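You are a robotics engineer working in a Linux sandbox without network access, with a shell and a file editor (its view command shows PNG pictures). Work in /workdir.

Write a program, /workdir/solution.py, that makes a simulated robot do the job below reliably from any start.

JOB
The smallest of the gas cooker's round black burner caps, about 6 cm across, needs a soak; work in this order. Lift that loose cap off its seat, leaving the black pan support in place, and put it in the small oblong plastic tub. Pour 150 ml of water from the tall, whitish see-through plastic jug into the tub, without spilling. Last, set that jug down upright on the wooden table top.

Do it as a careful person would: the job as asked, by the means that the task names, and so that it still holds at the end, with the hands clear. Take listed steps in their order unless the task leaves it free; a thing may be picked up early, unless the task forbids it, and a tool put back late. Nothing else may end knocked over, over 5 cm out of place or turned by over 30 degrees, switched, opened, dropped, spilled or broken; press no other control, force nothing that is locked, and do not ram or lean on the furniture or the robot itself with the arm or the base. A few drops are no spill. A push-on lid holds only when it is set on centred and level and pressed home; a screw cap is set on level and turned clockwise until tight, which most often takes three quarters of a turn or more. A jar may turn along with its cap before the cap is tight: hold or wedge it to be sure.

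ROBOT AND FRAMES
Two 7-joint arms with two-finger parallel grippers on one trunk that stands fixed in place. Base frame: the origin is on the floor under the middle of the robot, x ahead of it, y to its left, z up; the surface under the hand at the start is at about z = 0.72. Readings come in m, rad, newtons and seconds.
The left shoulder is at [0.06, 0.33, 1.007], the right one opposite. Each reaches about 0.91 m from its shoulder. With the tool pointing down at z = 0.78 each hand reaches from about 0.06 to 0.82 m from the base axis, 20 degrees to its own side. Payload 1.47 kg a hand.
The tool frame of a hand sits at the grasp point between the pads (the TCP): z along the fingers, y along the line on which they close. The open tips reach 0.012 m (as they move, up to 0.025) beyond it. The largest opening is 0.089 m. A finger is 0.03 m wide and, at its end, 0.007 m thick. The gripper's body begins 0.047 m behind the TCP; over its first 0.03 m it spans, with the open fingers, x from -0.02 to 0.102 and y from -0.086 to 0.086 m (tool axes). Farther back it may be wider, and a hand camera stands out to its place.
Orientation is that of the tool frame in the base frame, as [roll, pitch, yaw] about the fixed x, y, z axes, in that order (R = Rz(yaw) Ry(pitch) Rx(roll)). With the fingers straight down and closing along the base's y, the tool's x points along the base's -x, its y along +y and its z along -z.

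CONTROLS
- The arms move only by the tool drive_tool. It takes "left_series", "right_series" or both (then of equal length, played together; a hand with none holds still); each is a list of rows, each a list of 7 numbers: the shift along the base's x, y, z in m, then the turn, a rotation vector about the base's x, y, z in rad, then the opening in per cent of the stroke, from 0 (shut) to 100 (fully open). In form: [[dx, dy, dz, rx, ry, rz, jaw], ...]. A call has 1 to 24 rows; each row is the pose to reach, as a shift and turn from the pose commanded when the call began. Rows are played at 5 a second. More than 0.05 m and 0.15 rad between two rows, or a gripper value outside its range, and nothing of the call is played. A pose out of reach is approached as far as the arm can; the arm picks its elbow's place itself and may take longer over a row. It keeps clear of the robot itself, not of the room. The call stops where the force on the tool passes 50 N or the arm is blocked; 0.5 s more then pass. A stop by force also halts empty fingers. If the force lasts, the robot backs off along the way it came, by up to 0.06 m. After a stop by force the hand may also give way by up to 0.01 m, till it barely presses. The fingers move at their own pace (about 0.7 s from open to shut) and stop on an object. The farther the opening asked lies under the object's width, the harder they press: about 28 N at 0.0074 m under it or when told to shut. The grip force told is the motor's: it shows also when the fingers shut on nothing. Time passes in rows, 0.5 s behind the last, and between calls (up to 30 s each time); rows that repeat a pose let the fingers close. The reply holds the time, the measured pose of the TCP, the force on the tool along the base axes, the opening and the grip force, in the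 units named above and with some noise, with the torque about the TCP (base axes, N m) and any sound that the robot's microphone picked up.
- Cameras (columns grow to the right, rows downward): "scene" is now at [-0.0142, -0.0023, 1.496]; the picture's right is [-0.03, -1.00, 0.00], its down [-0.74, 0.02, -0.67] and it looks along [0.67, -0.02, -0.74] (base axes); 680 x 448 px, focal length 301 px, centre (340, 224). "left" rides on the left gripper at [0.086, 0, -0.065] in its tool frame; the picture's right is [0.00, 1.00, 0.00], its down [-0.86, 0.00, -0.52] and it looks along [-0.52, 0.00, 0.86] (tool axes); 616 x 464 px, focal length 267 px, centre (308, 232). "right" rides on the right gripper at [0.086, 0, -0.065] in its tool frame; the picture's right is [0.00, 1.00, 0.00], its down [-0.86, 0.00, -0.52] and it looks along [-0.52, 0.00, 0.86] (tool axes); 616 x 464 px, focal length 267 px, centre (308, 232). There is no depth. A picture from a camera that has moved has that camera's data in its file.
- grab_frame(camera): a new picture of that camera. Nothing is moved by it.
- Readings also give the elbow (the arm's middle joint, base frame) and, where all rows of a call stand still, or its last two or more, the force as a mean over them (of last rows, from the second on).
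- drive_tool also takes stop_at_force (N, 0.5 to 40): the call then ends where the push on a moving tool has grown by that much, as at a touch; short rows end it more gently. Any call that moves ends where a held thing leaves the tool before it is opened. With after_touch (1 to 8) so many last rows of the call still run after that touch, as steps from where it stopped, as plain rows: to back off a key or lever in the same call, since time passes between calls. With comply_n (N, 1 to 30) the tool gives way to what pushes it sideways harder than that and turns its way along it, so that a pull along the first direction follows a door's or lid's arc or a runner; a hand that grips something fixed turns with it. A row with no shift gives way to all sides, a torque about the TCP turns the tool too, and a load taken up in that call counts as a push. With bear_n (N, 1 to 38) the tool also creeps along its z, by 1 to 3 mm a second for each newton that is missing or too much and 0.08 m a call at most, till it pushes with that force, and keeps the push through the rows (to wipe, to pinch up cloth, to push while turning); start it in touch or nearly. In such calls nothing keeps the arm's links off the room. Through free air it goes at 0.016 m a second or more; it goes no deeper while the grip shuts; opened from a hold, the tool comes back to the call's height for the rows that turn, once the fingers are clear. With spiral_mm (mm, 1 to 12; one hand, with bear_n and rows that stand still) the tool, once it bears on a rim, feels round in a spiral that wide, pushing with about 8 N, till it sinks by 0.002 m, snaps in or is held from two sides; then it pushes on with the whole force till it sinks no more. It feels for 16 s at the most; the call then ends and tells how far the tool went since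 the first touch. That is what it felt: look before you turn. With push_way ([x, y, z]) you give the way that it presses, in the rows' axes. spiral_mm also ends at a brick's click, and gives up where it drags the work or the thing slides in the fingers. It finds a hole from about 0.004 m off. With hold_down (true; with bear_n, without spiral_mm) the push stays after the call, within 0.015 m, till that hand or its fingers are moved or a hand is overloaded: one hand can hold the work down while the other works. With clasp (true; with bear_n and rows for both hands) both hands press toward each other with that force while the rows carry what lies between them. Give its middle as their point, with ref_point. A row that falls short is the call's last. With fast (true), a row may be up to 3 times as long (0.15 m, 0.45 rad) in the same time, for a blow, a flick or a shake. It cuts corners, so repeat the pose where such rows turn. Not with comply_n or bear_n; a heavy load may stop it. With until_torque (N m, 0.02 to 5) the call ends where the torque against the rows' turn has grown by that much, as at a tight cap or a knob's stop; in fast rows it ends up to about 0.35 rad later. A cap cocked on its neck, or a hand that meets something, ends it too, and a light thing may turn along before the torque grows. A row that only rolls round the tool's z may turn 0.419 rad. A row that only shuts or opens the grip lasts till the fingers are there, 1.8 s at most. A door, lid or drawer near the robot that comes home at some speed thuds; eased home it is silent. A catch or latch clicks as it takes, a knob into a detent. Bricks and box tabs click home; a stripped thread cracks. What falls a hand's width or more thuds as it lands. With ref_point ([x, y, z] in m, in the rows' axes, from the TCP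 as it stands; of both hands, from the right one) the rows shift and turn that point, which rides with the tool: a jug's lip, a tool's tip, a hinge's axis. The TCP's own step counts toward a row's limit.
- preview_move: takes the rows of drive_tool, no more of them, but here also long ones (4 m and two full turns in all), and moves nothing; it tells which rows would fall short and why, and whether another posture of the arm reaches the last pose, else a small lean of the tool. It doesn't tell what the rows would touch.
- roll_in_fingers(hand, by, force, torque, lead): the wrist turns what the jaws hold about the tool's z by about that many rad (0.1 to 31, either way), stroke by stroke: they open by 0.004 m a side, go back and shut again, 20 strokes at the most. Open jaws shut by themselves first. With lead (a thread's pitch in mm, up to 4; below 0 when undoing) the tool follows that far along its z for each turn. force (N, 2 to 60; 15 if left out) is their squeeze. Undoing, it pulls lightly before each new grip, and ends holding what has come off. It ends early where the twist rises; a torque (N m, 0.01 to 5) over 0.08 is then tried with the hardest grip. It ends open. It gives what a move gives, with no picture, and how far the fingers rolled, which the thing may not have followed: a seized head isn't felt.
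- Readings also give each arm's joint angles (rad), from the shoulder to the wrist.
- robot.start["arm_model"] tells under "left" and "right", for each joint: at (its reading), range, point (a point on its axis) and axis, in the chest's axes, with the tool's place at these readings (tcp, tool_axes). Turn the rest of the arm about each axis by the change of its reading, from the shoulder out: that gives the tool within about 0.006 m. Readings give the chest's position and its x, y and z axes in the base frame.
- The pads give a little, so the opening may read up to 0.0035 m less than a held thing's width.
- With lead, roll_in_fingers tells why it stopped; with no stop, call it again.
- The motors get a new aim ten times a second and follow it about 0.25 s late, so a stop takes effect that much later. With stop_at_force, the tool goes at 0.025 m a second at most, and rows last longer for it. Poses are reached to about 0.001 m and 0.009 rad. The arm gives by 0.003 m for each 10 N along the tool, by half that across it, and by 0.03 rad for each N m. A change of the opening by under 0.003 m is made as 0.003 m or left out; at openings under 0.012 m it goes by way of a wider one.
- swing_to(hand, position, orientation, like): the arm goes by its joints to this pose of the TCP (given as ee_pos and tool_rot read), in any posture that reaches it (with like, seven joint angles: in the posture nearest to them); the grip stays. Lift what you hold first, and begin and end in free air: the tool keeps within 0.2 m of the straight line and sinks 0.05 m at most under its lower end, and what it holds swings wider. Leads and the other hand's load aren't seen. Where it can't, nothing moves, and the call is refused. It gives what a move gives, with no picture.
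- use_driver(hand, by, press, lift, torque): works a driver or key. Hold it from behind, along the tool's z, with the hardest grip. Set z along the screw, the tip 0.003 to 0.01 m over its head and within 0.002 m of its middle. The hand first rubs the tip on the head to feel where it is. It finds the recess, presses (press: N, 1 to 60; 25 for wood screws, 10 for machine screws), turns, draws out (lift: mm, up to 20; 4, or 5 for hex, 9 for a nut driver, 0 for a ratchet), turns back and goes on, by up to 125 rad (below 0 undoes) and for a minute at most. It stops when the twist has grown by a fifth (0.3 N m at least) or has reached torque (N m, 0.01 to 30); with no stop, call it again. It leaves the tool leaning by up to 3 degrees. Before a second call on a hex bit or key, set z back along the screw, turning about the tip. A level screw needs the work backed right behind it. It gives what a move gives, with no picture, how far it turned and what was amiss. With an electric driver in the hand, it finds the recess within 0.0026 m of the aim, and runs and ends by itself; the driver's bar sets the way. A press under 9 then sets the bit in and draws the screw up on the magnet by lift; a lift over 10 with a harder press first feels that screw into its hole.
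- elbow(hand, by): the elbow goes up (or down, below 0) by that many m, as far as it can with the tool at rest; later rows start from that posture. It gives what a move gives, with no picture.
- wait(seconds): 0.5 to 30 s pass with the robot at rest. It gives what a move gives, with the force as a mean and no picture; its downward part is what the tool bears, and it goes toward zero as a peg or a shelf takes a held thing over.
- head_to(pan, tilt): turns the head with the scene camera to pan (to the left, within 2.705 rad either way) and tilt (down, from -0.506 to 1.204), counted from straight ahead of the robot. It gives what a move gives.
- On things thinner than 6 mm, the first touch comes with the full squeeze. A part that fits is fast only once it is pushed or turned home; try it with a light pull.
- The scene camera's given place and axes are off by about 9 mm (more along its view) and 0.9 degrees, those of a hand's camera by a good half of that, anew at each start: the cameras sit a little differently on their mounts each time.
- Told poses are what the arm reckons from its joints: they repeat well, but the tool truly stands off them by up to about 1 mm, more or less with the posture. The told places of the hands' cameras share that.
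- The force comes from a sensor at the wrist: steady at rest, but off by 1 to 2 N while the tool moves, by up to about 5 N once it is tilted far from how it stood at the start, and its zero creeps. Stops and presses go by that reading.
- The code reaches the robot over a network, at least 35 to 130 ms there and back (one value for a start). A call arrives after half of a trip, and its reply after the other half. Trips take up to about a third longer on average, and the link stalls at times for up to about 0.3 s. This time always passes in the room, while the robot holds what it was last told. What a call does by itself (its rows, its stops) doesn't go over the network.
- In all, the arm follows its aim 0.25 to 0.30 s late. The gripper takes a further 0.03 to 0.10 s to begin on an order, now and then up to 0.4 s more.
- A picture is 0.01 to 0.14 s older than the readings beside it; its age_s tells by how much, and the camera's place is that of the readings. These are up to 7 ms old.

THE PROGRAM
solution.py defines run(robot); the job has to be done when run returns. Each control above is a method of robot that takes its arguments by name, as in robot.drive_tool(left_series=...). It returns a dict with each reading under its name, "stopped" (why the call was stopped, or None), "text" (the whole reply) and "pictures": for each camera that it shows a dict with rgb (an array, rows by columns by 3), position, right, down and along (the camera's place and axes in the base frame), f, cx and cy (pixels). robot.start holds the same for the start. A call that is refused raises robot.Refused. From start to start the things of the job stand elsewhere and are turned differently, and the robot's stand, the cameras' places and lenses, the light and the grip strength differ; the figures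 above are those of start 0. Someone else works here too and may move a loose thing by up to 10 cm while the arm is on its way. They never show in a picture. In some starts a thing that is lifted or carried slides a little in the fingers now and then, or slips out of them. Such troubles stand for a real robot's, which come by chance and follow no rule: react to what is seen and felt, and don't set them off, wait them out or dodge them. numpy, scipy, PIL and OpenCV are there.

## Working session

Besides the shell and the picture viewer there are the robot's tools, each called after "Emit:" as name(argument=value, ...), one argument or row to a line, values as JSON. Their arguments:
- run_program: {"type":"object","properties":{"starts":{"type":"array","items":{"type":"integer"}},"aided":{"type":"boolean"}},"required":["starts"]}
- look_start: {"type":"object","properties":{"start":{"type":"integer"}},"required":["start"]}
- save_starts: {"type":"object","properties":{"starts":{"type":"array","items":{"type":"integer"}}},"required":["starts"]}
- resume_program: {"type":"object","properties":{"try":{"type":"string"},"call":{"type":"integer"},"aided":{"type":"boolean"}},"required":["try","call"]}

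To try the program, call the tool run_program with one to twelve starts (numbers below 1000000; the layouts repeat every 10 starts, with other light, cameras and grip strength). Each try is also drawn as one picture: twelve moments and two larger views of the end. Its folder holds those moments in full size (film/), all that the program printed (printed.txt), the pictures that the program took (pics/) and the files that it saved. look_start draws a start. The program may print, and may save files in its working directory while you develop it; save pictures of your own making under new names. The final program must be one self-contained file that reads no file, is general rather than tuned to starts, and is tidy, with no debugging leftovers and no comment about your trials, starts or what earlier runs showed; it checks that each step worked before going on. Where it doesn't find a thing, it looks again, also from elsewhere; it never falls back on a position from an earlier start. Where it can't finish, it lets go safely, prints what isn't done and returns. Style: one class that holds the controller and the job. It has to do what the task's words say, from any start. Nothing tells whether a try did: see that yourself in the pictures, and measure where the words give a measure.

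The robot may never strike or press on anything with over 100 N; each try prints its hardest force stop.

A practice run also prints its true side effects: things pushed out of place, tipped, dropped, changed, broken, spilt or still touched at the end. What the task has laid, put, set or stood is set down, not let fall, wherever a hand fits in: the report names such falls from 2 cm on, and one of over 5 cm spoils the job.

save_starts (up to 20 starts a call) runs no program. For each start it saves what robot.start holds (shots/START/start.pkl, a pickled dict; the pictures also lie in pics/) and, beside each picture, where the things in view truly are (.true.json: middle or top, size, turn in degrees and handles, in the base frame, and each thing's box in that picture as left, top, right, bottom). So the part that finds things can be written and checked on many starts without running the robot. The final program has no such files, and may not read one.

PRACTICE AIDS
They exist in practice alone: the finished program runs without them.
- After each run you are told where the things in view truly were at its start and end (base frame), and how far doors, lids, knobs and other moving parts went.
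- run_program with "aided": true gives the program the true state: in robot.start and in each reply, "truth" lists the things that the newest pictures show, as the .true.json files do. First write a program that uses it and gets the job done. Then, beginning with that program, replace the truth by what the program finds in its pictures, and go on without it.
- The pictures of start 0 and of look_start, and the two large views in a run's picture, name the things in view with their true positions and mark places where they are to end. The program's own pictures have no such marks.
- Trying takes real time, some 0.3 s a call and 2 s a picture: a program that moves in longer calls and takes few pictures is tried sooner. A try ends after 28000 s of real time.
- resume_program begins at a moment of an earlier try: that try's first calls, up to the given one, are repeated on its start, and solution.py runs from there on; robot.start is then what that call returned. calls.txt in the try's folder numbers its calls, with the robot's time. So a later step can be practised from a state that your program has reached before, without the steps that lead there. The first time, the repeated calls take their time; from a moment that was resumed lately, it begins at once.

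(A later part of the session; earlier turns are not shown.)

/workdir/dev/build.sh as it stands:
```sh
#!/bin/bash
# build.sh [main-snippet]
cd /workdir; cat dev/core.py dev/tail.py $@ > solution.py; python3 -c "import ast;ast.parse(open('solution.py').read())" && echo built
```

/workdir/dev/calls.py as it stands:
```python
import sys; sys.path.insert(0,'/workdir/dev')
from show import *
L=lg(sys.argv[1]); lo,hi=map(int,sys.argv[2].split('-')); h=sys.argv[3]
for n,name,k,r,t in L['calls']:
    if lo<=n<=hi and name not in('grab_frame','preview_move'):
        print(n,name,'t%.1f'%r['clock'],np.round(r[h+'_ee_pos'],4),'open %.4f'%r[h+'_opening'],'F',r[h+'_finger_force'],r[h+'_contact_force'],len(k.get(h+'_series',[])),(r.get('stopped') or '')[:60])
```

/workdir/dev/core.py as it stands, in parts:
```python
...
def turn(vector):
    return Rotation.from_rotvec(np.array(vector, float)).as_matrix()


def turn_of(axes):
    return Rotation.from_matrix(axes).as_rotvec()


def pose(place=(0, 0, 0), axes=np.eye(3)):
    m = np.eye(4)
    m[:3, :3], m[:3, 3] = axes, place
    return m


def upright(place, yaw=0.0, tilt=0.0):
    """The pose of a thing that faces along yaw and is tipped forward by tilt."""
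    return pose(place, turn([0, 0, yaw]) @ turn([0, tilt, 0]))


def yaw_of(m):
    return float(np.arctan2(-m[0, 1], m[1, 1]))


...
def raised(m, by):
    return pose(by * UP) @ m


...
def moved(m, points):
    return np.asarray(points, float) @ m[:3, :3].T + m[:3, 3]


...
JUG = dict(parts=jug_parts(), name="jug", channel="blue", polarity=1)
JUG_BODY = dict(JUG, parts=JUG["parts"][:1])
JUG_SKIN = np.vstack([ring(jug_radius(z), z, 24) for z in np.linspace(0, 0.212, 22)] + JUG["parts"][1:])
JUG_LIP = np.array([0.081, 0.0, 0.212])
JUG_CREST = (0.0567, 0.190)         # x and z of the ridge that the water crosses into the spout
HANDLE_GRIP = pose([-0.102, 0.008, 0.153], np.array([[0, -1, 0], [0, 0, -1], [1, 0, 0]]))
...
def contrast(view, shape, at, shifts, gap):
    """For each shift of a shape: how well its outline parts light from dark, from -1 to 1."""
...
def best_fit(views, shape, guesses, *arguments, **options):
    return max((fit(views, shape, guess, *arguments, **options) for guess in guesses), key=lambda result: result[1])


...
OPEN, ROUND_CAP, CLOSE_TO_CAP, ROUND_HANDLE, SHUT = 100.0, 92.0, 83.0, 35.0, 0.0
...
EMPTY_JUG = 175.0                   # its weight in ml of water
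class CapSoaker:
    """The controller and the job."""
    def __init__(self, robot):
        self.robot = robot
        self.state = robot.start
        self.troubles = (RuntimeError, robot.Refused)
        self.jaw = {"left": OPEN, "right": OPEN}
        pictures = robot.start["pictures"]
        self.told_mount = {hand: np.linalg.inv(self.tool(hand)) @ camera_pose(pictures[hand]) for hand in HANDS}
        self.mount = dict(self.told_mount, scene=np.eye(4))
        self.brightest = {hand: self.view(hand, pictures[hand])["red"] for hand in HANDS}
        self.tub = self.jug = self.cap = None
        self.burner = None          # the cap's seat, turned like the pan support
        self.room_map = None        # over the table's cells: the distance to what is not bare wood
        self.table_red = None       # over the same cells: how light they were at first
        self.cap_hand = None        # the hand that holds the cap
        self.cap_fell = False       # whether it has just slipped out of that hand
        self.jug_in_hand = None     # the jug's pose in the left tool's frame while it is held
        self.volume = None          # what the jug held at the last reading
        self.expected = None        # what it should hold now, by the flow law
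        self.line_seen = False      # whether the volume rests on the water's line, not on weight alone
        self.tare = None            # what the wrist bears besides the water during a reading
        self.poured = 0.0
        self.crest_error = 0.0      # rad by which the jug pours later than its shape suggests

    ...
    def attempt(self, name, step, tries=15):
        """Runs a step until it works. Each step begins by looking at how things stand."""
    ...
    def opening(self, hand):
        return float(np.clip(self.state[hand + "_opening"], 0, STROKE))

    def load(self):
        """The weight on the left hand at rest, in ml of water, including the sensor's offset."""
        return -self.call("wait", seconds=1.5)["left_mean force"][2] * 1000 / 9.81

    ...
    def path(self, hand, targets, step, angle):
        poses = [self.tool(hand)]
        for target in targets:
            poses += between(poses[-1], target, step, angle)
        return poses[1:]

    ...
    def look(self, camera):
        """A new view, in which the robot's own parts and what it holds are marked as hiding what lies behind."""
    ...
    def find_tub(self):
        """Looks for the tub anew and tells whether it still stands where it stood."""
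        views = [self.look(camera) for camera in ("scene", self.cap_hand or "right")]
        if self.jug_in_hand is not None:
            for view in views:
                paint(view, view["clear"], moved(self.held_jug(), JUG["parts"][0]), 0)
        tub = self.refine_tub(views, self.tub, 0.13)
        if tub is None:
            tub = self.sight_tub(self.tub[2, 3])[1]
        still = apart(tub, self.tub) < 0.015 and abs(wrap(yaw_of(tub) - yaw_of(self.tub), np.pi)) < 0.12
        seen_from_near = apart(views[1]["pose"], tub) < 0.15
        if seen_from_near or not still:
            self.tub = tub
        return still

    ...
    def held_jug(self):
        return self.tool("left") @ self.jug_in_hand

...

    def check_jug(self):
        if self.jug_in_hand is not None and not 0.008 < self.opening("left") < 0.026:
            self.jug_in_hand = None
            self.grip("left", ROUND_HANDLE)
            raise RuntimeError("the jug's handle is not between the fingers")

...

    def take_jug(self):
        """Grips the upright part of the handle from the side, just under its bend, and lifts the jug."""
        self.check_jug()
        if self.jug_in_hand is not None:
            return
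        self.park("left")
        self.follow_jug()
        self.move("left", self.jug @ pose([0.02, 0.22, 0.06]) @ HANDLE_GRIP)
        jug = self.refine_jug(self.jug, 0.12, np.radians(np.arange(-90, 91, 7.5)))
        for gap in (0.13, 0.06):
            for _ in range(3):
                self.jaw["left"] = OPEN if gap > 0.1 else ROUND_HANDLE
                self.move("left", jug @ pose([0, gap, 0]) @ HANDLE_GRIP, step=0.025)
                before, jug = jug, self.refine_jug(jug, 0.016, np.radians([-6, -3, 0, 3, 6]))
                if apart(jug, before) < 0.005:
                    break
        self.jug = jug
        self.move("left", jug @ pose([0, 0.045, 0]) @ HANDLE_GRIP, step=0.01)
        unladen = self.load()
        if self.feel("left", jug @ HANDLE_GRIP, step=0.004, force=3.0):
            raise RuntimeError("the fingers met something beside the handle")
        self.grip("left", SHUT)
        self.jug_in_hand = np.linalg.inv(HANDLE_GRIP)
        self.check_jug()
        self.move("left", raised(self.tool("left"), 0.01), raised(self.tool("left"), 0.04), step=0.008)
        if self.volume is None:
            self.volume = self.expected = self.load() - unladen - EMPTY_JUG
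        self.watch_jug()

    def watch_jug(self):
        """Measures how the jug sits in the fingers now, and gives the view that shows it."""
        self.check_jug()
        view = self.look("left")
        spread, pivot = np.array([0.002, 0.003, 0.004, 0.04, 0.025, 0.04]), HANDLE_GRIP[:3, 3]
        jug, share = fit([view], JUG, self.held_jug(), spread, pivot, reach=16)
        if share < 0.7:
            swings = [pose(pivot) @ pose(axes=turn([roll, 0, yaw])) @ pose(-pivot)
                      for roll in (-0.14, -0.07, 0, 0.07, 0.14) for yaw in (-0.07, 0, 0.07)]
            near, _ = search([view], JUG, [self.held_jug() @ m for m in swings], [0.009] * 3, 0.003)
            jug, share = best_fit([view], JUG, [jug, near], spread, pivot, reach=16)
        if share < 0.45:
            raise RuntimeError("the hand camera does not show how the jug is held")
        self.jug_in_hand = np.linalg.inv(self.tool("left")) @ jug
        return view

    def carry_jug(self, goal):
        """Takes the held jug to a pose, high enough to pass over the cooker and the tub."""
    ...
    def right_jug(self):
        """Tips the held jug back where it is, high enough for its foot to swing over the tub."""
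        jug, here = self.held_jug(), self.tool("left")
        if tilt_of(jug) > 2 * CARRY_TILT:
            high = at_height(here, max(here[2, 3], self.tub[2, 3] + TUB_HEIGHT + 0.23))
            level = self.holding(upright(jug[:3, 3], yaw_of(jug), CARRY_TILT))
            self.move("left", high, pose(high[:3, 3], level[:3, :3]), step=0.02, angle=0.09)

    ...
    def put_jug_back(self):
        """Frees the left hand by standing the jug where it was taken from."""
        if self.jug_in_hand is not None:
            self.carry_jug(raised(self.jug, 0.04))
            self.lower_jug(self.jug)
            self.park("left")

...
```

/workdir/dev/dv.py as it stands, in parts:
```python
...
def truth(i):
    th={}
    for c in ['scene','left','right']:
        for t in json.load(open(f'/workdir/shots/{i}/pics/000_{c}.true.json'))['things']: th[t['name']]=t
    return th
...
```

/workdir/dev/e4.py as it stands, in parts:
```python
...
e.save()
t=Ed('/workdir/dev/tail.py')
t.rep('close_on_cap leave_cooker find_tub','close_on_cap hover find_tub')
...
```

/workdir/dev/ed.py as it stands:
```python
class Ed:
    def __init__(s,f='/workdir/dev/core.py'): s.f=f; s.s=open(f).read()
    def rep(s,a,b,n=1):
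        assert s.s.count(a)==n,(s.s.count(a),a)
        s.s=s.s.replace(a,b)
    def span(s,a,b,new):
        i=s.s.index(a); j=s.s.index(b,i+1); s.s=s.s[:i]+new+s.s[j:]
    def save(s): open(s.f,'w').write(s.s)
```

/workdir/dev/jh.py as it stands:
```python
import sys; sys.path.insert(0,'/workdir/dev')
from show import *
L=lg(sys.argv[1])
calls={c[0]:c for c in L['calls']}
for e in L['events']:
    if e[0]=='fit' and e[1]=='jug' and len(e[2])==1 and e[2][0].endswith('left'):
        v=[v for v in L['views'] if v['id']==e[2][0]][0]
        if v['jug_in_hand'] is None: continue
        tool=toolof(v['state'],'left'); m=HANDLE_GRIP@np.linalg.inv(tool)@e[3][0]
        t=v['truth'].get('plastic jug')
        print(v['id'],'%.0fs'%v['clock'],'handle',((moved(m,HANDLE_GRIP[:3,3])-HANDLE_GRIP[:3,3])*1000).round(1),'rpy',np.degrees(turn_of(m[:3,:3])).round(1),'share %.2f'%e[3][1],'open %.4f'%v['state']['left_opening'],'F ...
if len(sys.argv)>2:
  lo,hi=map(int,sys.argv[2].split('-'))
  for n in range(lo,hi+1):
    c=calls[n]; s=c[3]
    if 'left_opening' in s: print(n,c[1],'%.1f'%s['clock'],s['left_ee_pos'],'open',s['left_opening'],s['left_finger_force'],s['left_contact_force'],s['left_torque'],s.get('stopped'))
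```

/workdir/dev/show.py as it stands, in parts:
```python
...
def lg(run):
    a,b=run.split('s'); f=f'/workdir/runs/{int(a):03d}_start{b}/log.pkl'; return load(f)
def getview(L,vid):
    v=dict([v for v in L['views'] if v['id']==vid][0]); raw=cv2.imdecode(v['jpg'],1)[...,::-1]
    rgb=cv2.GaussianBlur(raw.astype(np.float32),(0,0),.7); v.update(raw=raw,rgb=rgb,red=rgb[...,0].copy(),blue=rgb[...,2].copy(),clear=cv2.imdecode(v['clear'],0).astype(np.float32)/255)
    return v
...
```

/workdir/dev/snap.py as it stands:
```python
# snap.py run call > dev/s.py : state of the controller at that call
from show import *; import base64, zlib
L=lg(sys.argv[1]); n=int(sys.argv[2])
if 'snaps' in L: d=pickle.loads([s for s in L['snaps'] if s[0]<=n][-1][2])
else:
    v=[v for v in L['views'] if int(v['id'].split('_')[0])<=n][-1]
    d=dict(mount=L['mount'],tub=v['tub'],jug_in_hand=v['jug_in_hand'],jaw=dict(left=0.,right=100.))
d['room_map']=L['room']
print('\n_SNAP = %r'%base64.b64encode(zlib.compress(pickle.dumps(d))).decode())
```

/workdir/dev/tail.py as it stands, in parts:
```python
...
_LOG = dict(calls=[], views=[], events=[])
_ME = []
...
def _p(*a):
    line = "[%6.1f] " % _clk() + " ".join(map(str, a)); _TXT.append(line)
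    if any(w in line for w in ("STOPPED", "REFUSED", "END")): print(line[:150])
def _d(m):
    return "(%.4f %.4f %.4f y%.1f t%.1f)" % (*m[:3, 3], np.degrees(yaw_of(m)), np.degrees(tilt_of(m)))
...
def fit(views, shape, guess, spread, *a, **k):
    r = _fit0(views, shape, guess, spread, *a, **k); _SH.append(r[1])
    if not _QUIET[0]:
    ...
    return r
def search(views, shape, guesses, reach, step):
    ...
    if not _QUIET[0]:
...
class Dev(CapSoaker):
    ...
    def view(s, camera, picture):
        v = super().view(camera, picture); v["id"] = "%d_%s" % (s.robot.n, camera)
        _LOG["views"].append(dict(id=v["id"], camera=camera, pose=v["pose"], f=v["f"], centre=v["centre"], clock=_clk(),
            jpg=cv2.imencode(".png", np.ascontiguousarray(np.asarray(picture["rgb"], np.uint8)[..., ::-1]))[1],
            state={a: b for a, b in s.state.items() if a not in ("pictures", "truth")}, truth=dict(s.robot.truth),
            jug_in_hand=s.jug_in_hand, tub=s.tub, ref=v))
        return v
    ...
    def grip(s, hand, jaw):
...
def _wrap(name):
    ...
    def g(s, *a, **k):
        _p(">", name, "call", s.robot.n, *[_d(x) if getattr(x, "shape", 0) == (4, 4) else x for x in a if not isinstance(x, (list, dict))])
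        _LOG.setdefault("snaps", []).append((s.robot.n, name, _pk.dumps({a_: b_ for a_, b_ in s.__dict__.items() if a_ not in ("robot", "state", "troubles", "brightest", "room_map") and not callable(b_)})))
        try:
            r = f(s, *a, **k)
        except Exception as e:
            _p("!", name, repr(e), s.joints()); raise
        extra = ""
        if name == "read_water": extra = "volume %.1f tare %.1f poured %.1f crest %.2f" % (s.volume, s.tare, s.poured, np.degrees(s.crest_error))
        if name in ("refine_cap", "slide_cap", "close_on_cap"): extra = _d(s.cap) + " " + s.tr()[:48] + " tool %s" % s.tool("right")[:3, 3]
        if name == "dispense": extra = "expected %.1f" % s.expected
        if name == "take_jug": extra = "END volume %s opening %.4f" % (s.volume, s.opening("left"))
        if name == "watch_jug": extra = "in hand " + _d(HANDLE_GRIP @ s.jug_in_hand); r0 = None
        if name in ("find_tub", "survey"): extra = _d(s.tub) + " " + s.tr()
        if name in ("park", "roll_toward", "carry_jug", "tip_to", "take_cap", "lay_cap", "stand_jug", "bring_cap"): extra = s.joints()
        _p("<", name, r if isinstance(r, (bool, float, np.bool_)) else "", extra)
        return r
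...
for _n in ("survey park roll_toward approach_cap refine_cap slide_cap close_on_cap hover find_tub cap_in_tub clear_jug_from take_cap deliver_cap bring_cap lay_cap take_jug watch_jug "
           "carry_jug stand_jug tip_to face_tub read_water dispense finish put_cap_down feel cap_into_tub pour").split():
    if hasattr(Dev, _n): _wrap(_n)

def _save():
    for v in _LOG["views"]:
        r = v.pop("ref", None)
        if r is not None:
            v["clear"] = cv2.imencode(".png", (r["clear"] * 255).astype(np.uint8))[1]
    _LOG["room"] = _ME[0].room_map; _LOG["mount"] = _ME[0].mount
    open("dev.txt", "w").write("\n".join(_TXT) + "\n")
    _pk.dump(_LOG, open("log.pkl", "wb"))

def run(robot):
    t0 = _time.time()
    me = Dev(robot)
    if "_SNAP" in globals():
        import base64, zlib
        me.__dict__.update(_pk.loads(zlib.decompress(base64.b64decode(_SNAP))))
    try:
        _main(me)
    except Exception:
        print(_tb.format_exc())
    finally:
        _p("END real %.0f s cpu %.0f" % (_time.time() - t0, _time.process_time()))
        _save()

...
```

View /workdir/dev/m.png

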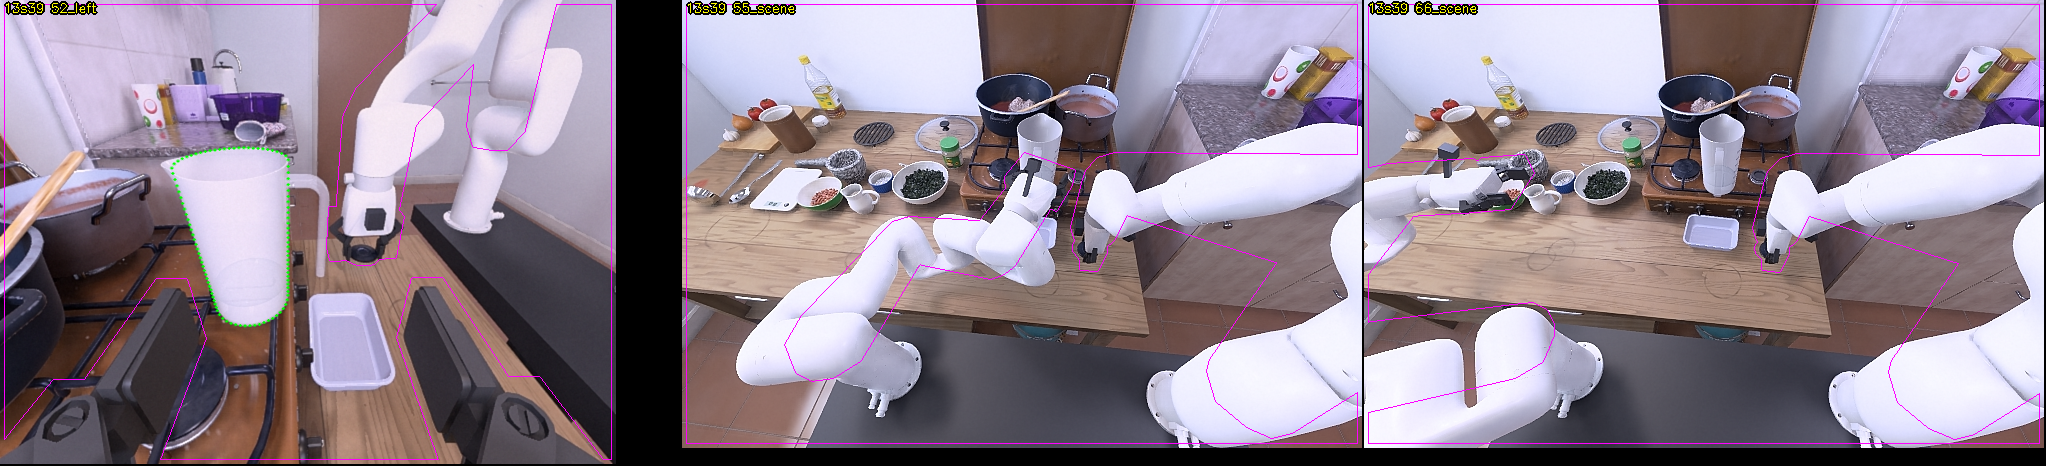

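```bash
cd /workdir && python3 - <<'EOF'
import sys; sys.path.insert(0,'/workdir/dev')
from ed import *
e=Ed('/workdir/dev/tail.py')
e.rep("jug_in_hand=s.jug_in_hand, tub=s.tub, ref=v))","jug_in_hand=s.jug_in_hand, tub=s.tub, ref=dict(clear=v['clear'])))\n        for old in _LOG['views'][:-4]: _pack(old)")
e.rep('''def _save():
    for v in _LOG["views"]:
        r = v.pop("ref", None)
        if r is not None:
            v["clear"] = cv2.imencode(".png", (r["clear"] * 255).astype(np.uint8))[1]
''','''def _pack(v):
    r = v.pop("ref", None)
    if r is not None:
        v["clear"] = cv2.imencode(".png", (r["clear"] * 255).astype(np.uint8))[1]

def _save():
    for v in _LOG["views"]: _pack(v)
''')
e.rep('''"brightest", "room_map")''','''"brightest", "room_map", "table_red")''')
e.rep('''_LOG["room"] = _ME[0].room_map;''','''_LOG["room"] = _ME[0].room_map; _LOG["table_red"] = _ME[0].table_red;''')
e.rep('''_p("END real %.0f s cpu %.0f" % (_time.time() - t0, _time.process_time()))''','''import resource
        _p("END real %.0f s cpu %.0f mem %d" % (_time.time() - t0, _time.process_time(), resource.getrusage(resource.RUSAGE_SELF).ru_maxrss / 1000))''')
e.rep("carry_jug stand_jug tip_to","carry_jug put_jug_back lower_jug stand_jug tip_to")
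e.rep('''extra = "in hand " + _d(HANDLE_GRIP @ s.jug_in_hand); r0 = None''','''extra = "in hand %s rpy %s open %.4f" % ((moved(s.jug_in_hand, HANDLE_GRIP[:3, 3]) * 1000).round(1), np.degrees(turn_of((HANDLE_GRIP @ s.jug_in_hand)[:3, :3])).round(1), s.opening("left"))''')
e.save()
e=Ed('/workdir/dev/snap.py'); e.rep("d['room_map']=L['room']","d['room_map']=L['room']; d['table_red']=L.get('table_red'); d.update(eval(sys.argv[3]) if len(sys.argv)>3 else {})"); e.save()

e=Ed()
e.rep('''JUG_BODY = dict(JUG, parts=JUG["parts"][:1])
''','''JUG_BODY, JUG_HANDLE = dict(JUG, parts=JUG["parts"][:1]), dict(JUG, parts=JUG["parts"][2:])
''')
e.span('''    def check_jug(self):''','''    def take_jug(self):''','''    def pinches_handle(self):
        return abs(self.opening("left") - HANDLE_WIDTH) < 0.003

    def check_jug(self):
        """A handle that has slid past the pads may still hang on a finger, so the weight decides."""
        if self.jug_in_hand is not None and not self.pinches_handle() and self.load() < self.unladen + EMPTY_JUG / 2:
            self.jug_in_hand = None
            raise RuntimeError("the jug has left the hand")

    def grip_is_sound(self):
        """Whether the handle, when it was last seen, was still well within the pads."""
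        return self.pinches_handle() and np.linalg.norm(moved(self.jug_in_hand, HANDLE_GRIP[:3, 3])) < 0.013

    def refine_jug(self, guess, reach, yaws):
        """The standing jug's pose as the left camera shows it. The handle counts as much as the whole."""
        view = self.look("left")
        body, _ = search([view], JUG_BODY, [guess], [reach, reach, 0], 0.008)
        turned = [upright(body[:3, 3], yaw_of(guess) + yaw) for yaw in yaws]
        near, _ = max((search([view], JUG, [m], [0.012, 0.012, 0.004], 0.004) for m in turned),
                      key=lambda r: r[1] + contrast(view, JUG_HANDLE, r[0], np.zeros((1, 3)), 0.003)[0])
        jug, share = fit([view], JUG, near, np.array([0.005, 0.005, 0.003, 0.002, 0.002, 0.1]), reach=12)
        if share < 0.5:
            raise RuntimeError("the hand camera does not show the jug")
        return upright(jug[:3, 3], yaw_of(jug))

''')
e.rep('''        """Grips the upright part of the handle from the side, just under its bend, and lifts the jug."""
        self.check_jug()
        if self.jug_in_hand is not None:
            return
''','''        """Grips the upright part of the handle from the side, just under its bend, and lifts the jug.

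        A jug that has slid in the fingers is first stood back where it came from, and taken anew.
        """
        if self.jug_in_hand is not None:
            self.watch_jug()
            if self.grip_is_sound():
                return
            self.put_jug_back()
''')
e.rep("np.radians(np.arange(-90, 91, 7.5))","np.radians(np.arange(-60, 61, 7.5))")
e.rep('''        unladen = self.load()
''','''        self.unladen = self.load()
''')
e.rep('''        self.jug_in_hand = np.linalg.inv(HANDLE_GRIP)
        self.check_jug()
''','''        if not self.pinches_handle():
            self.grip("left", ROUND_HANDLE)
            raise RuntimeError("the fingers did not close on the handle")
        self.jug_in_hand = np.linalg.inv(HANDLE_GRIP)
''')
e.rep("self.load() - unladen - EMPTY_JUG","self.load() - self.unladen - EMPTY_JUG")
e.rep('''        self.volume = None          # what the jug''','''        self.unladen = None         # the left wrist's reading without it
        self.volume = None          # what the jug''')
e.rep('''JUG_CREST = (0.0567''','''HANDLE_WIDTH = 0.0156               # as the shut fingers read it
JUG_CREST = (0.0567''')
e.rep('''        if self.jug_in_hand is not None:
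            self.carry_jug(raised(self.jug, 0.04))''','''        if self.jug_in_hand is not None:
            self.right_jug()
            self.carry_jug(raised(self.jug, 0.04))''')
e.rep('''        self.watch_jug()
        if not self.find_tub():''','''        self.watch_jug()
        if not self.grip_is_sound():
            raise RuntimeError("the handle has slid in the fingers")
        if not self.find_tub():''')
e.save()
EOF
python3 dev/snap.py 13s39 148 "dict(unladen=-30.)" > dev/s.py; cat >> dev/s.py <<'EOF'
def _main(me):
    me.look("left"); me.look("scene")
    print(me.state["left_opening"], me.load(), me.robot.truth["plastic jug"])
    me.attempt("watch", me.watch_jug, tries=1)
EOF
dev/build.sh dev/s.py
```

```text
built
```

Emit:
resume_program(
  try="013_start39",
  call=148,
  aided=true,
)

```text
start 39: the program ran to its end; ended at 207 s after 7 calls; force stops 0; side effects: jug is still touched; picture: runs/014_start39/film.png
truly, at the start (base frame, m): small burner cap middle [0.701, -0.112, 0.83], turned 180.0 degrees; clear plastic tub middle [0.493, 0.039, 0.741], turned 177.0 degrees; plastic jug middle [0.62, 0.027, 0.937], turned -4.0 degrees; front right ring knob middle [0.567, -0.16, 0.767], turned to 0.0 degrees (shut 0.0, open 160.0); back right ring knob middle [0.567, -0.05, 0.767], turned to 0.0 degrees (shut 0.0, open 160.0)
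truly, at the end (base frame, m): clear plastic tub middle [0.493, 0.039, 0.741], turned 177.0 degrees; plastic jug middle [0.374, 0.22, 0.892], turned -36.0 degrees; front left ring knob middle [0.567, 0.195, 0.767], turned to 0.0 degrees (shut 0.0, open 160.0); back left ring knob middle [0.567, 0.085, 0.767], turned to 0.0 degrees (shut 0.0, open 160.0); front right ring knob middle [0.567, -0.16, 0.767], turned to 0.0 degrees (shut 0.0, open 160.0); right table drawer middle [0.434, 0.48, 0.616], slid to -0.0 (shut 0.0, open 0.32); large burner cap middle [0.708, 0.151, 0.83], turned 180.0 degrees; back right ring knob middle [0.567, -0.05, 0.767], turned to 0.0 degrees (shut 0.0, open 160.0); oven mitt middle [0.655, -0.677, 0.954]
truly, parts that move: front right ring knob turns from 0 (shut) to 160 (open) degrees: 0 at the start, 0 to 0 on the way, 0 at the end; back right ring knob turns from 0 (shut) to 160 (open) degrees: 0 at the start, 0 to 0 on the way, 0 at the end; right table drawer slides from 0 (shut) to 320 (open) mm: -0 at the start, -0 to -0 on the way, -0 at the end; front left ring knob turns from 0 (shut) to 160 (open) degrees: 0 at the start, 0 to 0 on the way, 0 at the end; back left ring knob turns from 0 (shut) to 160 (open) degrees: 0 at the start, 0 to 0 on the way, 0 at the end
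0.0054 291.53924566768603 {'name': 'plastic jug', 'centre': [0.374, 0.22, 0.892], 'size': [0.192, 0.124, 0.212], 'yaw': -36.0, 'tilt': 1, 'foot_top_z': [0.784, 1.0]}
[ 206.6] END real 16 s cpu 1 mem 152
```

```bash
cd /workdir && cat runs/014_start39/dev.txt | cut -c1-200; python3 dev/jh.py 14s39; python3 - <<'EOF'
import sys; sys.path.insert(0,'/workdir/dev')
from show import *
L=lg('14s39'); print([v['id'] for v in L['views']])
EOF
python3 dev/show.py dev/m.png 3 1 14s39:3-9
```

```text
[ 204.6] > watch_jug call 3
[ 206.6]    fit jug ['5_left'] (0.3884 0.2129 0.7896 y-29.5 t1.4) share 0.58
[ 206.6]    search jug (0.3877 0.2052 0.7894 y-34.0 t-0.0) score 0.12
[ 206.6]    fit jug ['5_left'] (0.3883 0.2134 0.7898 y-29.4 t1.4) share 0.59
[ 206.6]    fit jug ['5_left'] (0.3865 0.2004 0.7883 y-36.0 t-0.3) share 0.38
[ 206.6] < watch_jug  in hand [  0.1   0.4 -19.6] rpy [  7.7   3.9 -12. ] open 0.0054
[ 206.6] END real 16 s cpu 1 mem 152
5_left 207s handle [-0.1 19.4 -0.1] rpy [  7.7   3.9 -12. ] share 0.58 open 0.0054 F 25.8 centre err [ 13.7 -13.5   3.4] 1
5_left 207s handle [-0.4 19.6  0.1] rpy [  7.7   3.9 -12. ] share 0.59 open 0.0054 F 25.8 centre err [ 13.6 -13.    3.6] 1
5_left 207s handle [-3.4  9.2 -5.6] rpy [ 11.5   1.6 -18.8] share 0.38 open 0.0054 F 25.8 centre err [  4.  -30.3   1.4] 1
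['0_left', '0_right', '1_left', '2_scene', '5_left']
```

View /workdir/dev/m.png

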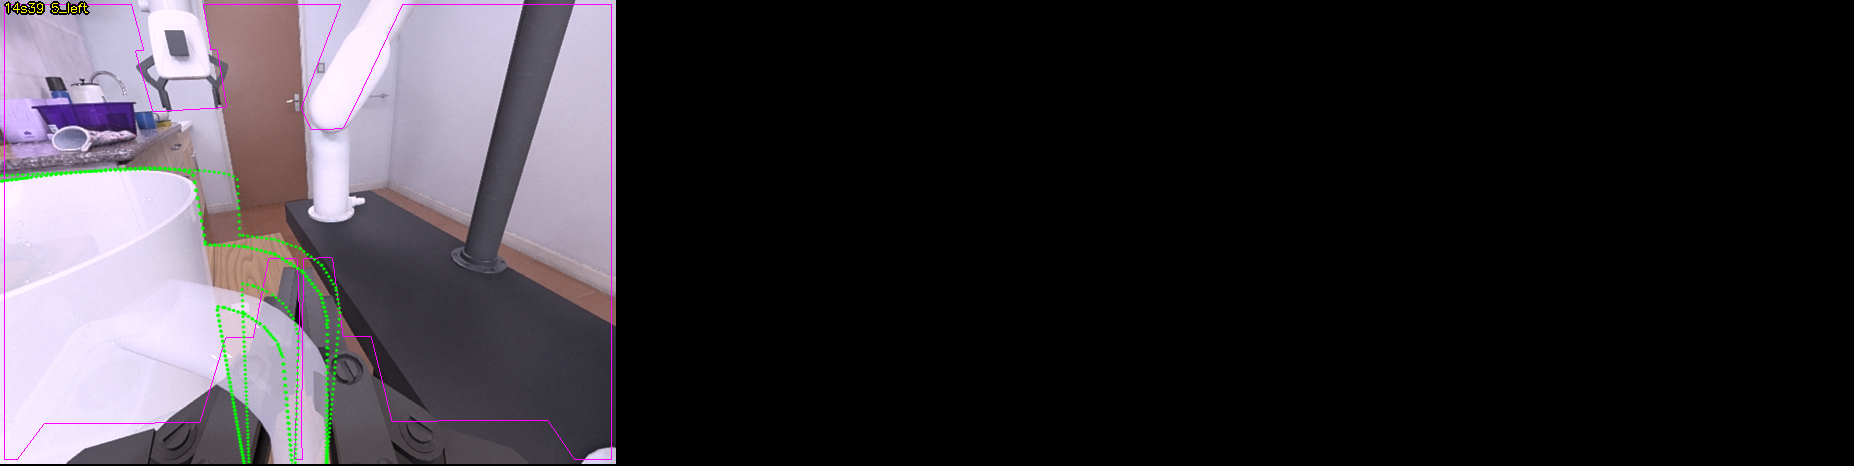

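```bash
cd /workdir && python3 - <<'EOF'
import sys; sys.path.insert(0,'/workdir/dev')
from ed import *
e=Ed()
e.span('''            swings = [pose(pivot)''','''        if share < 0.45:
            raise RuntimeError("the hand camera does not show how''','''            slides = [pose([0, y, 0]) @ pose(pivot, turn([roll, 0, 0])) @ pose(-pivot) @ pose(axes=turn([0, 0, spin]))
                      for y in (-0.008, 0, 0.008) for roll in (-0.12, 0, 0.12) for spin in (-0.2, -0.1, 0, 0.1)]
            jug, share = best_fit([view], JUG, [jug] + [self.held_jug() @ m for m in slides], spread, pivot, reach=16)
''')
e.save()
EOF
cat > dev/t_w.py <<'EOF'
import sys,time; sys.path.insert(0,'/workdir/dev')
from show import *
L=lg(sys.argv[1]); v=getview(L,sys.argv[2]); s=CapSoaker.__new__(CapSoaker); s.state=v['state']; s.look=lambda c:v; s.check_jug=lambda:None
for start in (v['jug_in_hand'],np.linalg.inv(HANDLE_GRIP),np.linalg.inv(HANDLE_GRIP)@pose(axes=turn([0,0,-.1]))):
    s.jug_in_hand=start; t0=time.time()
    try: s.watch_jug()
    except RuntimeError as e: print(e)
    j=s.held_jug(); print(j[:3,3].round(4),np.degrees(yaw_of(j)).round(1),np.degrees(np.arccos(j[2,2])).round(1),fit([v],JUG,j,np.ones(6)*1e-4,reach=2)[1],(moved(s.jug_in_hand,HANDLE_GRIP[:3,3])*1000).round(1),'%.1fs'%(time.time()-t0))
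print(v['truth']['plastic jug'])
EOF
python3 dev/t_w.py 14s39 5_left;python3 dev/t_w.py 13s39 144_left
```

```text
[0.3889 0.2046 0.7861] -36.3 0.9 0.9836065573770492 [ -6.9  -2.8 -34.1] 0.7s
[0.39   0.2032 0.786 ] -20.1 0.8 0.553072625698324 [-8.9  3.4 -3.5] 0.7s
[0.3893 0.2073 0.7867] -36.7 0.8 0.967479674796748 [ -5.6  -2.8 -35.6] 0.7s
{'name': 'plastic jug', 'centre': [0.374, 0.22, 0.892], 'size': [0.192, 0.124, 0.212], 'yaw': -36.0, 'tilt': 1, 'foot_top_z': [0.784, 1.0]}
[0.3317 0.1655 0.7798] -40.8 36.2 0.9186046511627907 [ -1.2  -2.1 -23. ] 0.0s
[0.3326 0.1674 0.7806] -39.5 36.5 0.9075144508670521 [ -0.2  -2.1 -23.2] 0.7s
[0.3318 0.1656 0.7798] -40.8 36.1 0.9186046511627907 [ -1.2  -2.1 -23. ] 0.7s
{'name': 'plastic jug', 'centre': [0.369, 0.135, 0.876], 'size': [0.192, 0.124, 0.212], 'yaw': -40.0, 'tilt': 36, 'foot_top_z': [0.732, 1.019]}
```

```bash
cd /workdir && python3 dev/snap.py 13s39 148 "dict(unladen=-30.)" > dev/s.py; cat >> dev/s.py <<'EOF'
def _main(me):
    print(me.attempt("take", me.take_jug, tries=3))
    print(me.attempt("finish", me.finish, tries=3))
EOF
dev/build.sh dev/s.py
```

```text
built
```

Emit:
resume_program(
  try="013_start39",
  call=148,
  aided=true,
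)

```text
start 39: the program ran to its end; ended at 281 s after 53 calls; force stops 0; side effects: none; picture: runs/015_start39/film.png
truly, at the start (base frame, m): small burner cap middle [0.701, -0.112, 0.83], turned 180.0 degrees; clear plastic tub middle [0.493, 0.039, 0.741], turned 177.0 degrees; plastic jug middle [0.62, 0.027, 0.937], turned -4.0 degrees; front right ring knob middle [0.567, -0.16, 0.767], turned to 0.0 degrees (shut 0.0, open 160.0); back right ring knob middle [0.567, -0.05, 0.767], turned to 0.0 degrees (shut 0.0, open 160.0)
truly, at the end (base frame, m): clear plastic tub middle [0.493, 0.039, 0.741], turned 177.0 degrees; plastic jug middle [0.375, 0.214, 0.826], turned -30.0 degrees; milk jug middle [0.565, 0.635, 0.77], turned -80.0 degrees; front right ring knob middle [0.567, -0.16, 0.767], turned to 0.0 degrees (shut 0.0, open 160.0); bowl of boiled managu middle [0.655, 0.45, 0.76], turned 180.0 degrees; right table drawer middle [0.434, 0.48, 0.616], slid to -0.0 (shut 0.0, open 0.32); oven mitt middle [0.655, -0.677, 0.954]; front left ring knob middle [0.567, 0.195, 0.767], turned to 0.0 degrees (shut 0.0, open 160.0); salt dish middle [0.685, 0.63, 0.743], turned 180.0 degrees
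truly, parts that move: front right ring knob turns from 0 (shut) to 160 (open) degrees: 0 at the start, 0 to 0 on the way, 0 at the end; back right ring knob turns from 0 (shut) to 160 (open) degrees: 0 at the start, 0 to 0 on the way, 0 at the end; front left ring knob turns from 0 (shut) to 160 (open) degrees: 0 at the start, 0 to 0 on the way, 0 at the end; back left ring knob turns from 0 (shut) to 160 (open) degrees: 0 at the start, 0 to 0 on the way, 0 at the end; right table drawer slides from 0 (shut) to 320 (open) mm: -0 at the start, -0 to -0 on the way, -0 at the end
[ 230.0] END set-down weight 391.9 volume 181.5
[ 254.6] < take_jug  END volume 181.47906685134177 opening 0.0156
True
[ 273.5] END set-down weight 338.9 volume 181.5
True
[ 280.7] END real 131 s cpu 2 mem 137
```

```bash
cd /workdir && grep -v "search\|  fit" runs/015_start39/dev.txt | cut -c1-200; python3 dev/calls.py 15s39 1-30 left | cut -c1-150; python3 - <<'EOF'
import sys; sys.path.insert(0,'/workdir/dev')
from show import *
L=lg('15s39')
for v in L['views']: print(v['id'],v['truth'].get('plastic jug'))
EOF
```

```text
[ 202.2] > take_jug call 0
[ 202.2] > watch_jug call 0
[ 204.4] < watch_jug  in hand [ -6.3  -2.  -34.7] rpy [  3.9   2.3 -18.6] open 0.0054
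[ 204.4] > put_jug_back call 2
[ 204.4] > carry_jug call 2 (0.6350 0.0240 0.8706 y-0.3 t-0.0)
[ 212.4] < carry_jug  L[ 2.21 -1.65 -1.38  2.32  0.82 -0.18 -2.37] R[-0.32 -0.62  0.17  2.4   0.1   1.35  1.37]
[ 212.4] > lower_jug call 5 (0.6350 0.0240 0.8306 y-0.3 t-0.0)
[ 212.4] > watch_jug call 5
[ 214.5] < watch_jug  in hand [ -5.4  -1.6 -35.8] rpy [  4.6   2.5 -18.5] open 0.0054
[ 214.5] > carry_jug call 7 (0.6350 0.0240 0.8446 y-0.3 t-0.0)
[ 217.8] < carry_jug  L[ 2.2  -1.74 -1.42  2.34  0.77 -0.19 -2.41] R[-0.32 -0.62  0.17  2.4   0.1   1.35  1.37]
[ 217.8] > feel call 9 left (0.5424 -0.0016 0.9770 y108.4 t-85.1)
[ 221.9] touch 12 drive_tool stopped in row 10 (left hand): the [-0.3, -0.3, -2.5] [0.3, 0.0, -0.1]
[ 224.9] < feel True 
[ 230.0] END set-down weight 391.9 volume 181.5
[ 233.2] < lower_jug  
[ 233.2] > park call 16 left
[ 238.7] < park  L[ 0.96 -1.08 -1.69  2.04  0.38  1.6  -1.74] R[-0.32 -0.62  0.17  2.4   0.1   1.35  1.37]
[ 238.7] < put_jug_back  
[ 238.7] > park call 19 left
[ 238.7] < park  L[ 0.96 -1.08 -1.69  2.04  0.38  1.6  -1.74] R[-0.32 -0.62  0.17  2.4   0.1   1.35  1.37]
[ 238.7]    sight jug 20_scene (0.6399 0.0261 0.8310 y-1.1 t0.0)
[ 248.6] > feel call 28 left (0.5373 0.0424 0.9840 y85.1 t-90.0)
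[ 251.6] < feel False 
[ 254.6] > watch_jug call 31
[ 254.6] < watch_jug  in hand [ 0.7 -0.5 -0.4] rpy [ 0.1  1.9 -0.3] open 0.0156
[ 254.6] < take_jug  END volume 181.47906685134177 opening 0.0156
[ 254.6] > finish call 32
[ 254.6] > stand_jug call 32
[ 254.6] PREVIEW 33 every row is in reach
[ 254.6] > carry_jug call 33 (0.3900 0.2050 0.7905 y-30.0 t-0.0)
[ 260.0] < carry_jug  L[ 1.37 -1.21 -1.79  2.39  0.12  1.54 -2.01] R[-0.32 -0.62  0.17  2.4   0.1   1.35  1.37]
[ 260.0] > find_tub call 35
[ 260.0] < find_tub True (0.4923 0.0385 0.7185 y-3.0 t-0.0) tub [0.493 0.039 0.741] y177.0 t0 jug [0.375 0.216 0.896] y-29.0 t0
[ 260.0] > lower_jug call 37 (0.3900 0.2050 0.7185 y-30.0 t-0.0)
[ 260.0] > watch_jug call 37
[ 260.0] < watch_jug  in hand [ 1.2 -0.4 -0.8] rpy [ 0.2  2.1 -0.3] open 0.0156
[ 260.0] > carry_jug call 38 (0.3900 0.2050 0.7325 y-30.0 t-0.0)
[ 261.7] < carry_jug  L[ 1.46 -1.25 -1.95  2.34  0.02  1.5  -2.1 ] R[-0.32 -0.62  0.17  2.4   0.1   1.35  1.37]
[ 261.7] > feel call 39 left (0.3050 0.2624 0.8553 y60.3 t-89.8)
[ 265.8] touch 42 drive_tool stopped in row 10 (left hand): the [0.2, -0.6, -3.2] [0.6, 0.0, 0.1]
[ 268.4] < feel True 
[ 273.5] END set-down weight 338.9 volume 181.5
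[ 276.1] < lower_jug  
[ 276.1] < stand_jug  L[ 1.53 -1.29 -1.98  2.09 -0.    1.67 -2.07] R[-0.32 -0.62  0.17  2.4   0.1   1.35  1.37]
[ 276.1] > park call 46 right
[ 276.1] < park  L[ 1.53 -1.29 -1.98  2.09 -0.    1.67 -2.07] R[-0.32 -0.62  0.17  2.4   0.1   1.35  1.37]
[ 276.1] > park call 46 left
[ 280.7] < park  L[ 0.95 -1.14 -1.67  2.05  0.35  1.58 -1.69] R[-0.32 -0.62  0.17  2.4   0.1   1.35  1.37]
[ 280.7] < finish  
[ 280.7] END real 131 s cpu 2 mem 137
1 wait t204.4 [0.2968 0.2422 0.9469] open 0.0054 F 26.1 [0.0, -0.2, -2.9] 0 
3 drive_tool t207.8 [0.4018 0.138  1.0313] open 0.0054 F 26.0 [-0.2, -0.5, -3.2] 10 
4 drive_tool t210.4 [ 0.5422 -0.0013  1.032 ] open 0.0054 F 25.9 [-0.2, -0.1, -3.4] 10 
5 wait t212.4 [ 0.5421 -0.0012  1.0321] open 0.0054 F 26.3 [-0.1, -0.1, -3.4] 0 
6 wait t214.5 [ 0.5421 -0.0012  1.0321] open 0.0054 F 25.9 [-0.1, 0.0, -3.5] 0 
8 drive_tool t215.8 [ 0.5419 -0.001   1.0058] open 0.0054 F 26.0 [-0.3, -0.2, -3.1] 3 
9 wait t217.8 [ 0.5419 -0.0011  1.006 ] open 0.0054 F 25.8 [-0.3, -0.1, -3.1] 0 
10 wait t219.9 [ 0.5419 -0.0011  1.006 ] open 0.0054 F 26.1 [-0.3, -0.2, -3.0] 0 
11 wait t221.9 [ 0.5419 -0.0011  1.006 ] open 0.0054 F 25.9 [-0.3, -0.3, -3.1] 0 
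12 drive_tool t224.9 [ 0.5423 -0.0016  0.9928] open 0.0054 F 25.3 [-0.3, -0.3, -2.5] 10 stopped in row 10 (left hand): the force on the tool changed
13 drive_tool t225.9 [ 0.5422 -0.0014  0.9931] open 0.0309 F 0.0 [-0.8, 0.1, 0.7] 1 
14 wait t228.0 [ 0.5422 -0.0014  0.9929] open 0.0309 F 0.1 [-0.7, 0.0, 0.8] 0 
15 wait t230.0 [ 0.5422 -0.0014  0.9929] open 0.0309 F 0.1 [-0.6, 0.1, 0.8] 0 
16 drive_tool t233.2 [0.533  0.1016 0.9822] open 0.0309 F 0.1 [-0.1, -0.5, 0.3] 13 
17 drive_tool t236.2 [0.3815 0.4928 1.0367] open 0.0309 F 0.1 [0.2, -0.4, 0.3] 12 
18 drive_tool t237.8 [0.3815 0.4928 1.0368] open 0.0887 F 0.1 [0.0, 0.0, 0.4] 1 
19 swing_to t238.7 [0.3815 0.4928 1.0368] open 0.0887 F 0.2 [0.0, 0.1, 0.6] 0 
21 drive_tool t241.4 [0.5625 0.2548 1.0431] open 0.0887 F 0.1 [-0.4, -0.3, 0.3] 9 
23 drive_tool t243.5 [0.5465 0.1722 0.9845] open 0.0887 F 0.0 [-0.1, -0.3, 0.4] 6 
25 drive_tool t245.1 [0.5413 0.101  0.9838] open 0.0309 F 0.1 [0.2, -0.2, 0.1] 4 
27 drive_tool t246.6 [0.5416 0.0872 0.9843] open 0.0309 F 0.1 [0.2, -0.3, 0.3] 3 
28 wait t248.6 [0.5418 0.0874 0.9843] open 0.0309 F 0.1 [0.1, -0.3, 0.2] 0 
29 drive_tool t251.6 [0.5368 0.0424 0.9841] open 0.0309 F 0.0 [-0.3, 0.0, 0.4] 12 
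30 drive_tool t252.6 [0.5371 0.0426 0.9843] open 0.0160 F 28.4 [0.9, -0.3, 1.2] 1 
0_left {'name': 'plastic jug', 'centre': [0.374, 0.22, 0.892], 'size': [0.192, 0.124, 0.212], 'yaw': -36.0, 'tilt': 1, 'foot_top_z': [0.784, 1.0]}
0_right {'name': 'plastic jug', 'centre': [0.374, 0.22, 0.892], 'size': [0.192, 0.124, 0.212], 'yaw': -36.0, 'tilt': 1, 'foot_top_z': [0.784, 1.0]}
2_left {'name': 'plastic jug', 'centre': [0.374, 0.22, 0.892], 'size': [0.192, 0.124, 0.212], 'yaw': -36.0, 'tilt': 1, 'foot_top_z': [0.784, 1.0]}
7_left {'name': 'plastic jug', 'centre': [0.618, 0.026, 0.977], 'size': [0.192, 0.124, 0.212], 'yaw': -1.0, 'tilt': 1, 'foot_top_z': [0.87, 1.083]}
20_scene {'name': 'plastic jug', 'centre': [0.622, 0.028, 0.937], 'size': [0.192, 0.124, 0.212], 'yaw': -5.0, 'tilt': 0, 'foot_top_z': [0.831, 1.043]}
22_left {'name': 'plastic jug', 'centre': [0.622, 0.028, 0.937], 'size': [0.192, 0.124, 0.212], 'yaw': -5.0, 'tilt': 0, 'foot_top_z': [0.831, 1.043]}
24_left {'name': 'plastic jug', 'centre': [0.622, 0.028, 0.937], 'size': [0.192, 0.124, 0.212], 'yaw': -5.0, 'tilt': 0, 'foot_top_z': [0.831, 1.043]}
26_left {'name': 'plastic jug', 'centre': [0.622, 0.028, 0.937], 'size': [0.192, 0.124, 0.212], 'yaw': -5.0, 'tilt': 0, 'foot_top_z': [0.831, 1.043]}
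32_left {'name': 'plastic jug', 'centre': [0.62, 0.028, 0.975], 'size': [0.192, 0.124, 0.212], 'yaw': -5.0, 'tilt': 2, 'foot_top_z': [0.866, 1.083]}
36_scene {'name': 'plastic jug', 'centre': [0.375, 0.216, 0.896], 'size': [0.192, 0.124, 0.212], 'yaw': -29.0, 'tilt': 0, 'foot_top_z': [0.789, 1.002]}
37_right {'name': 'plastic jug', 'centre': [0.375, 0.216, 0.896], 'size': [0.192, 0.124, 0.212], 'yaw': -29.0, 'tilt': 0, 'foot_top_z': [0.789, 1.002]}
38_left {'name': 'plastic jug', 'centre': [0.375, 0.216, 0.896], 'size': [0.192, 0.124, 0.212], 'yaw': -29.0, 'tilt': 0, 'foot_top_z': [0.789, 1.002]}
50_left {'name': 'plastic jug', 'centre': [0.375, 0.214, 0.826], 'size': [0.192, 0.124, 0.212], 'yaw': -30.0, 'tilt': 0, 'foot_top_z': [0.72, 0.932]}
51_scene {'name': 'plastic jug', 'centre': [0.375, 0.214, 0.826], 'size': [0.192, 0.124, 0.212], 'yaw': -30.0, 'tilt': 0, 'foot_top_z': [0.72, 0.932]}
```

```bash
cd /workdir && dev/build.sh && cp dev/core.py dev/core_v015.py && rm -rf runs/00[2-8]_*/pics && df -h /workdir | tail -1
```

```text
built
/dev/vda        252G  3.4G   78G   5% /
```

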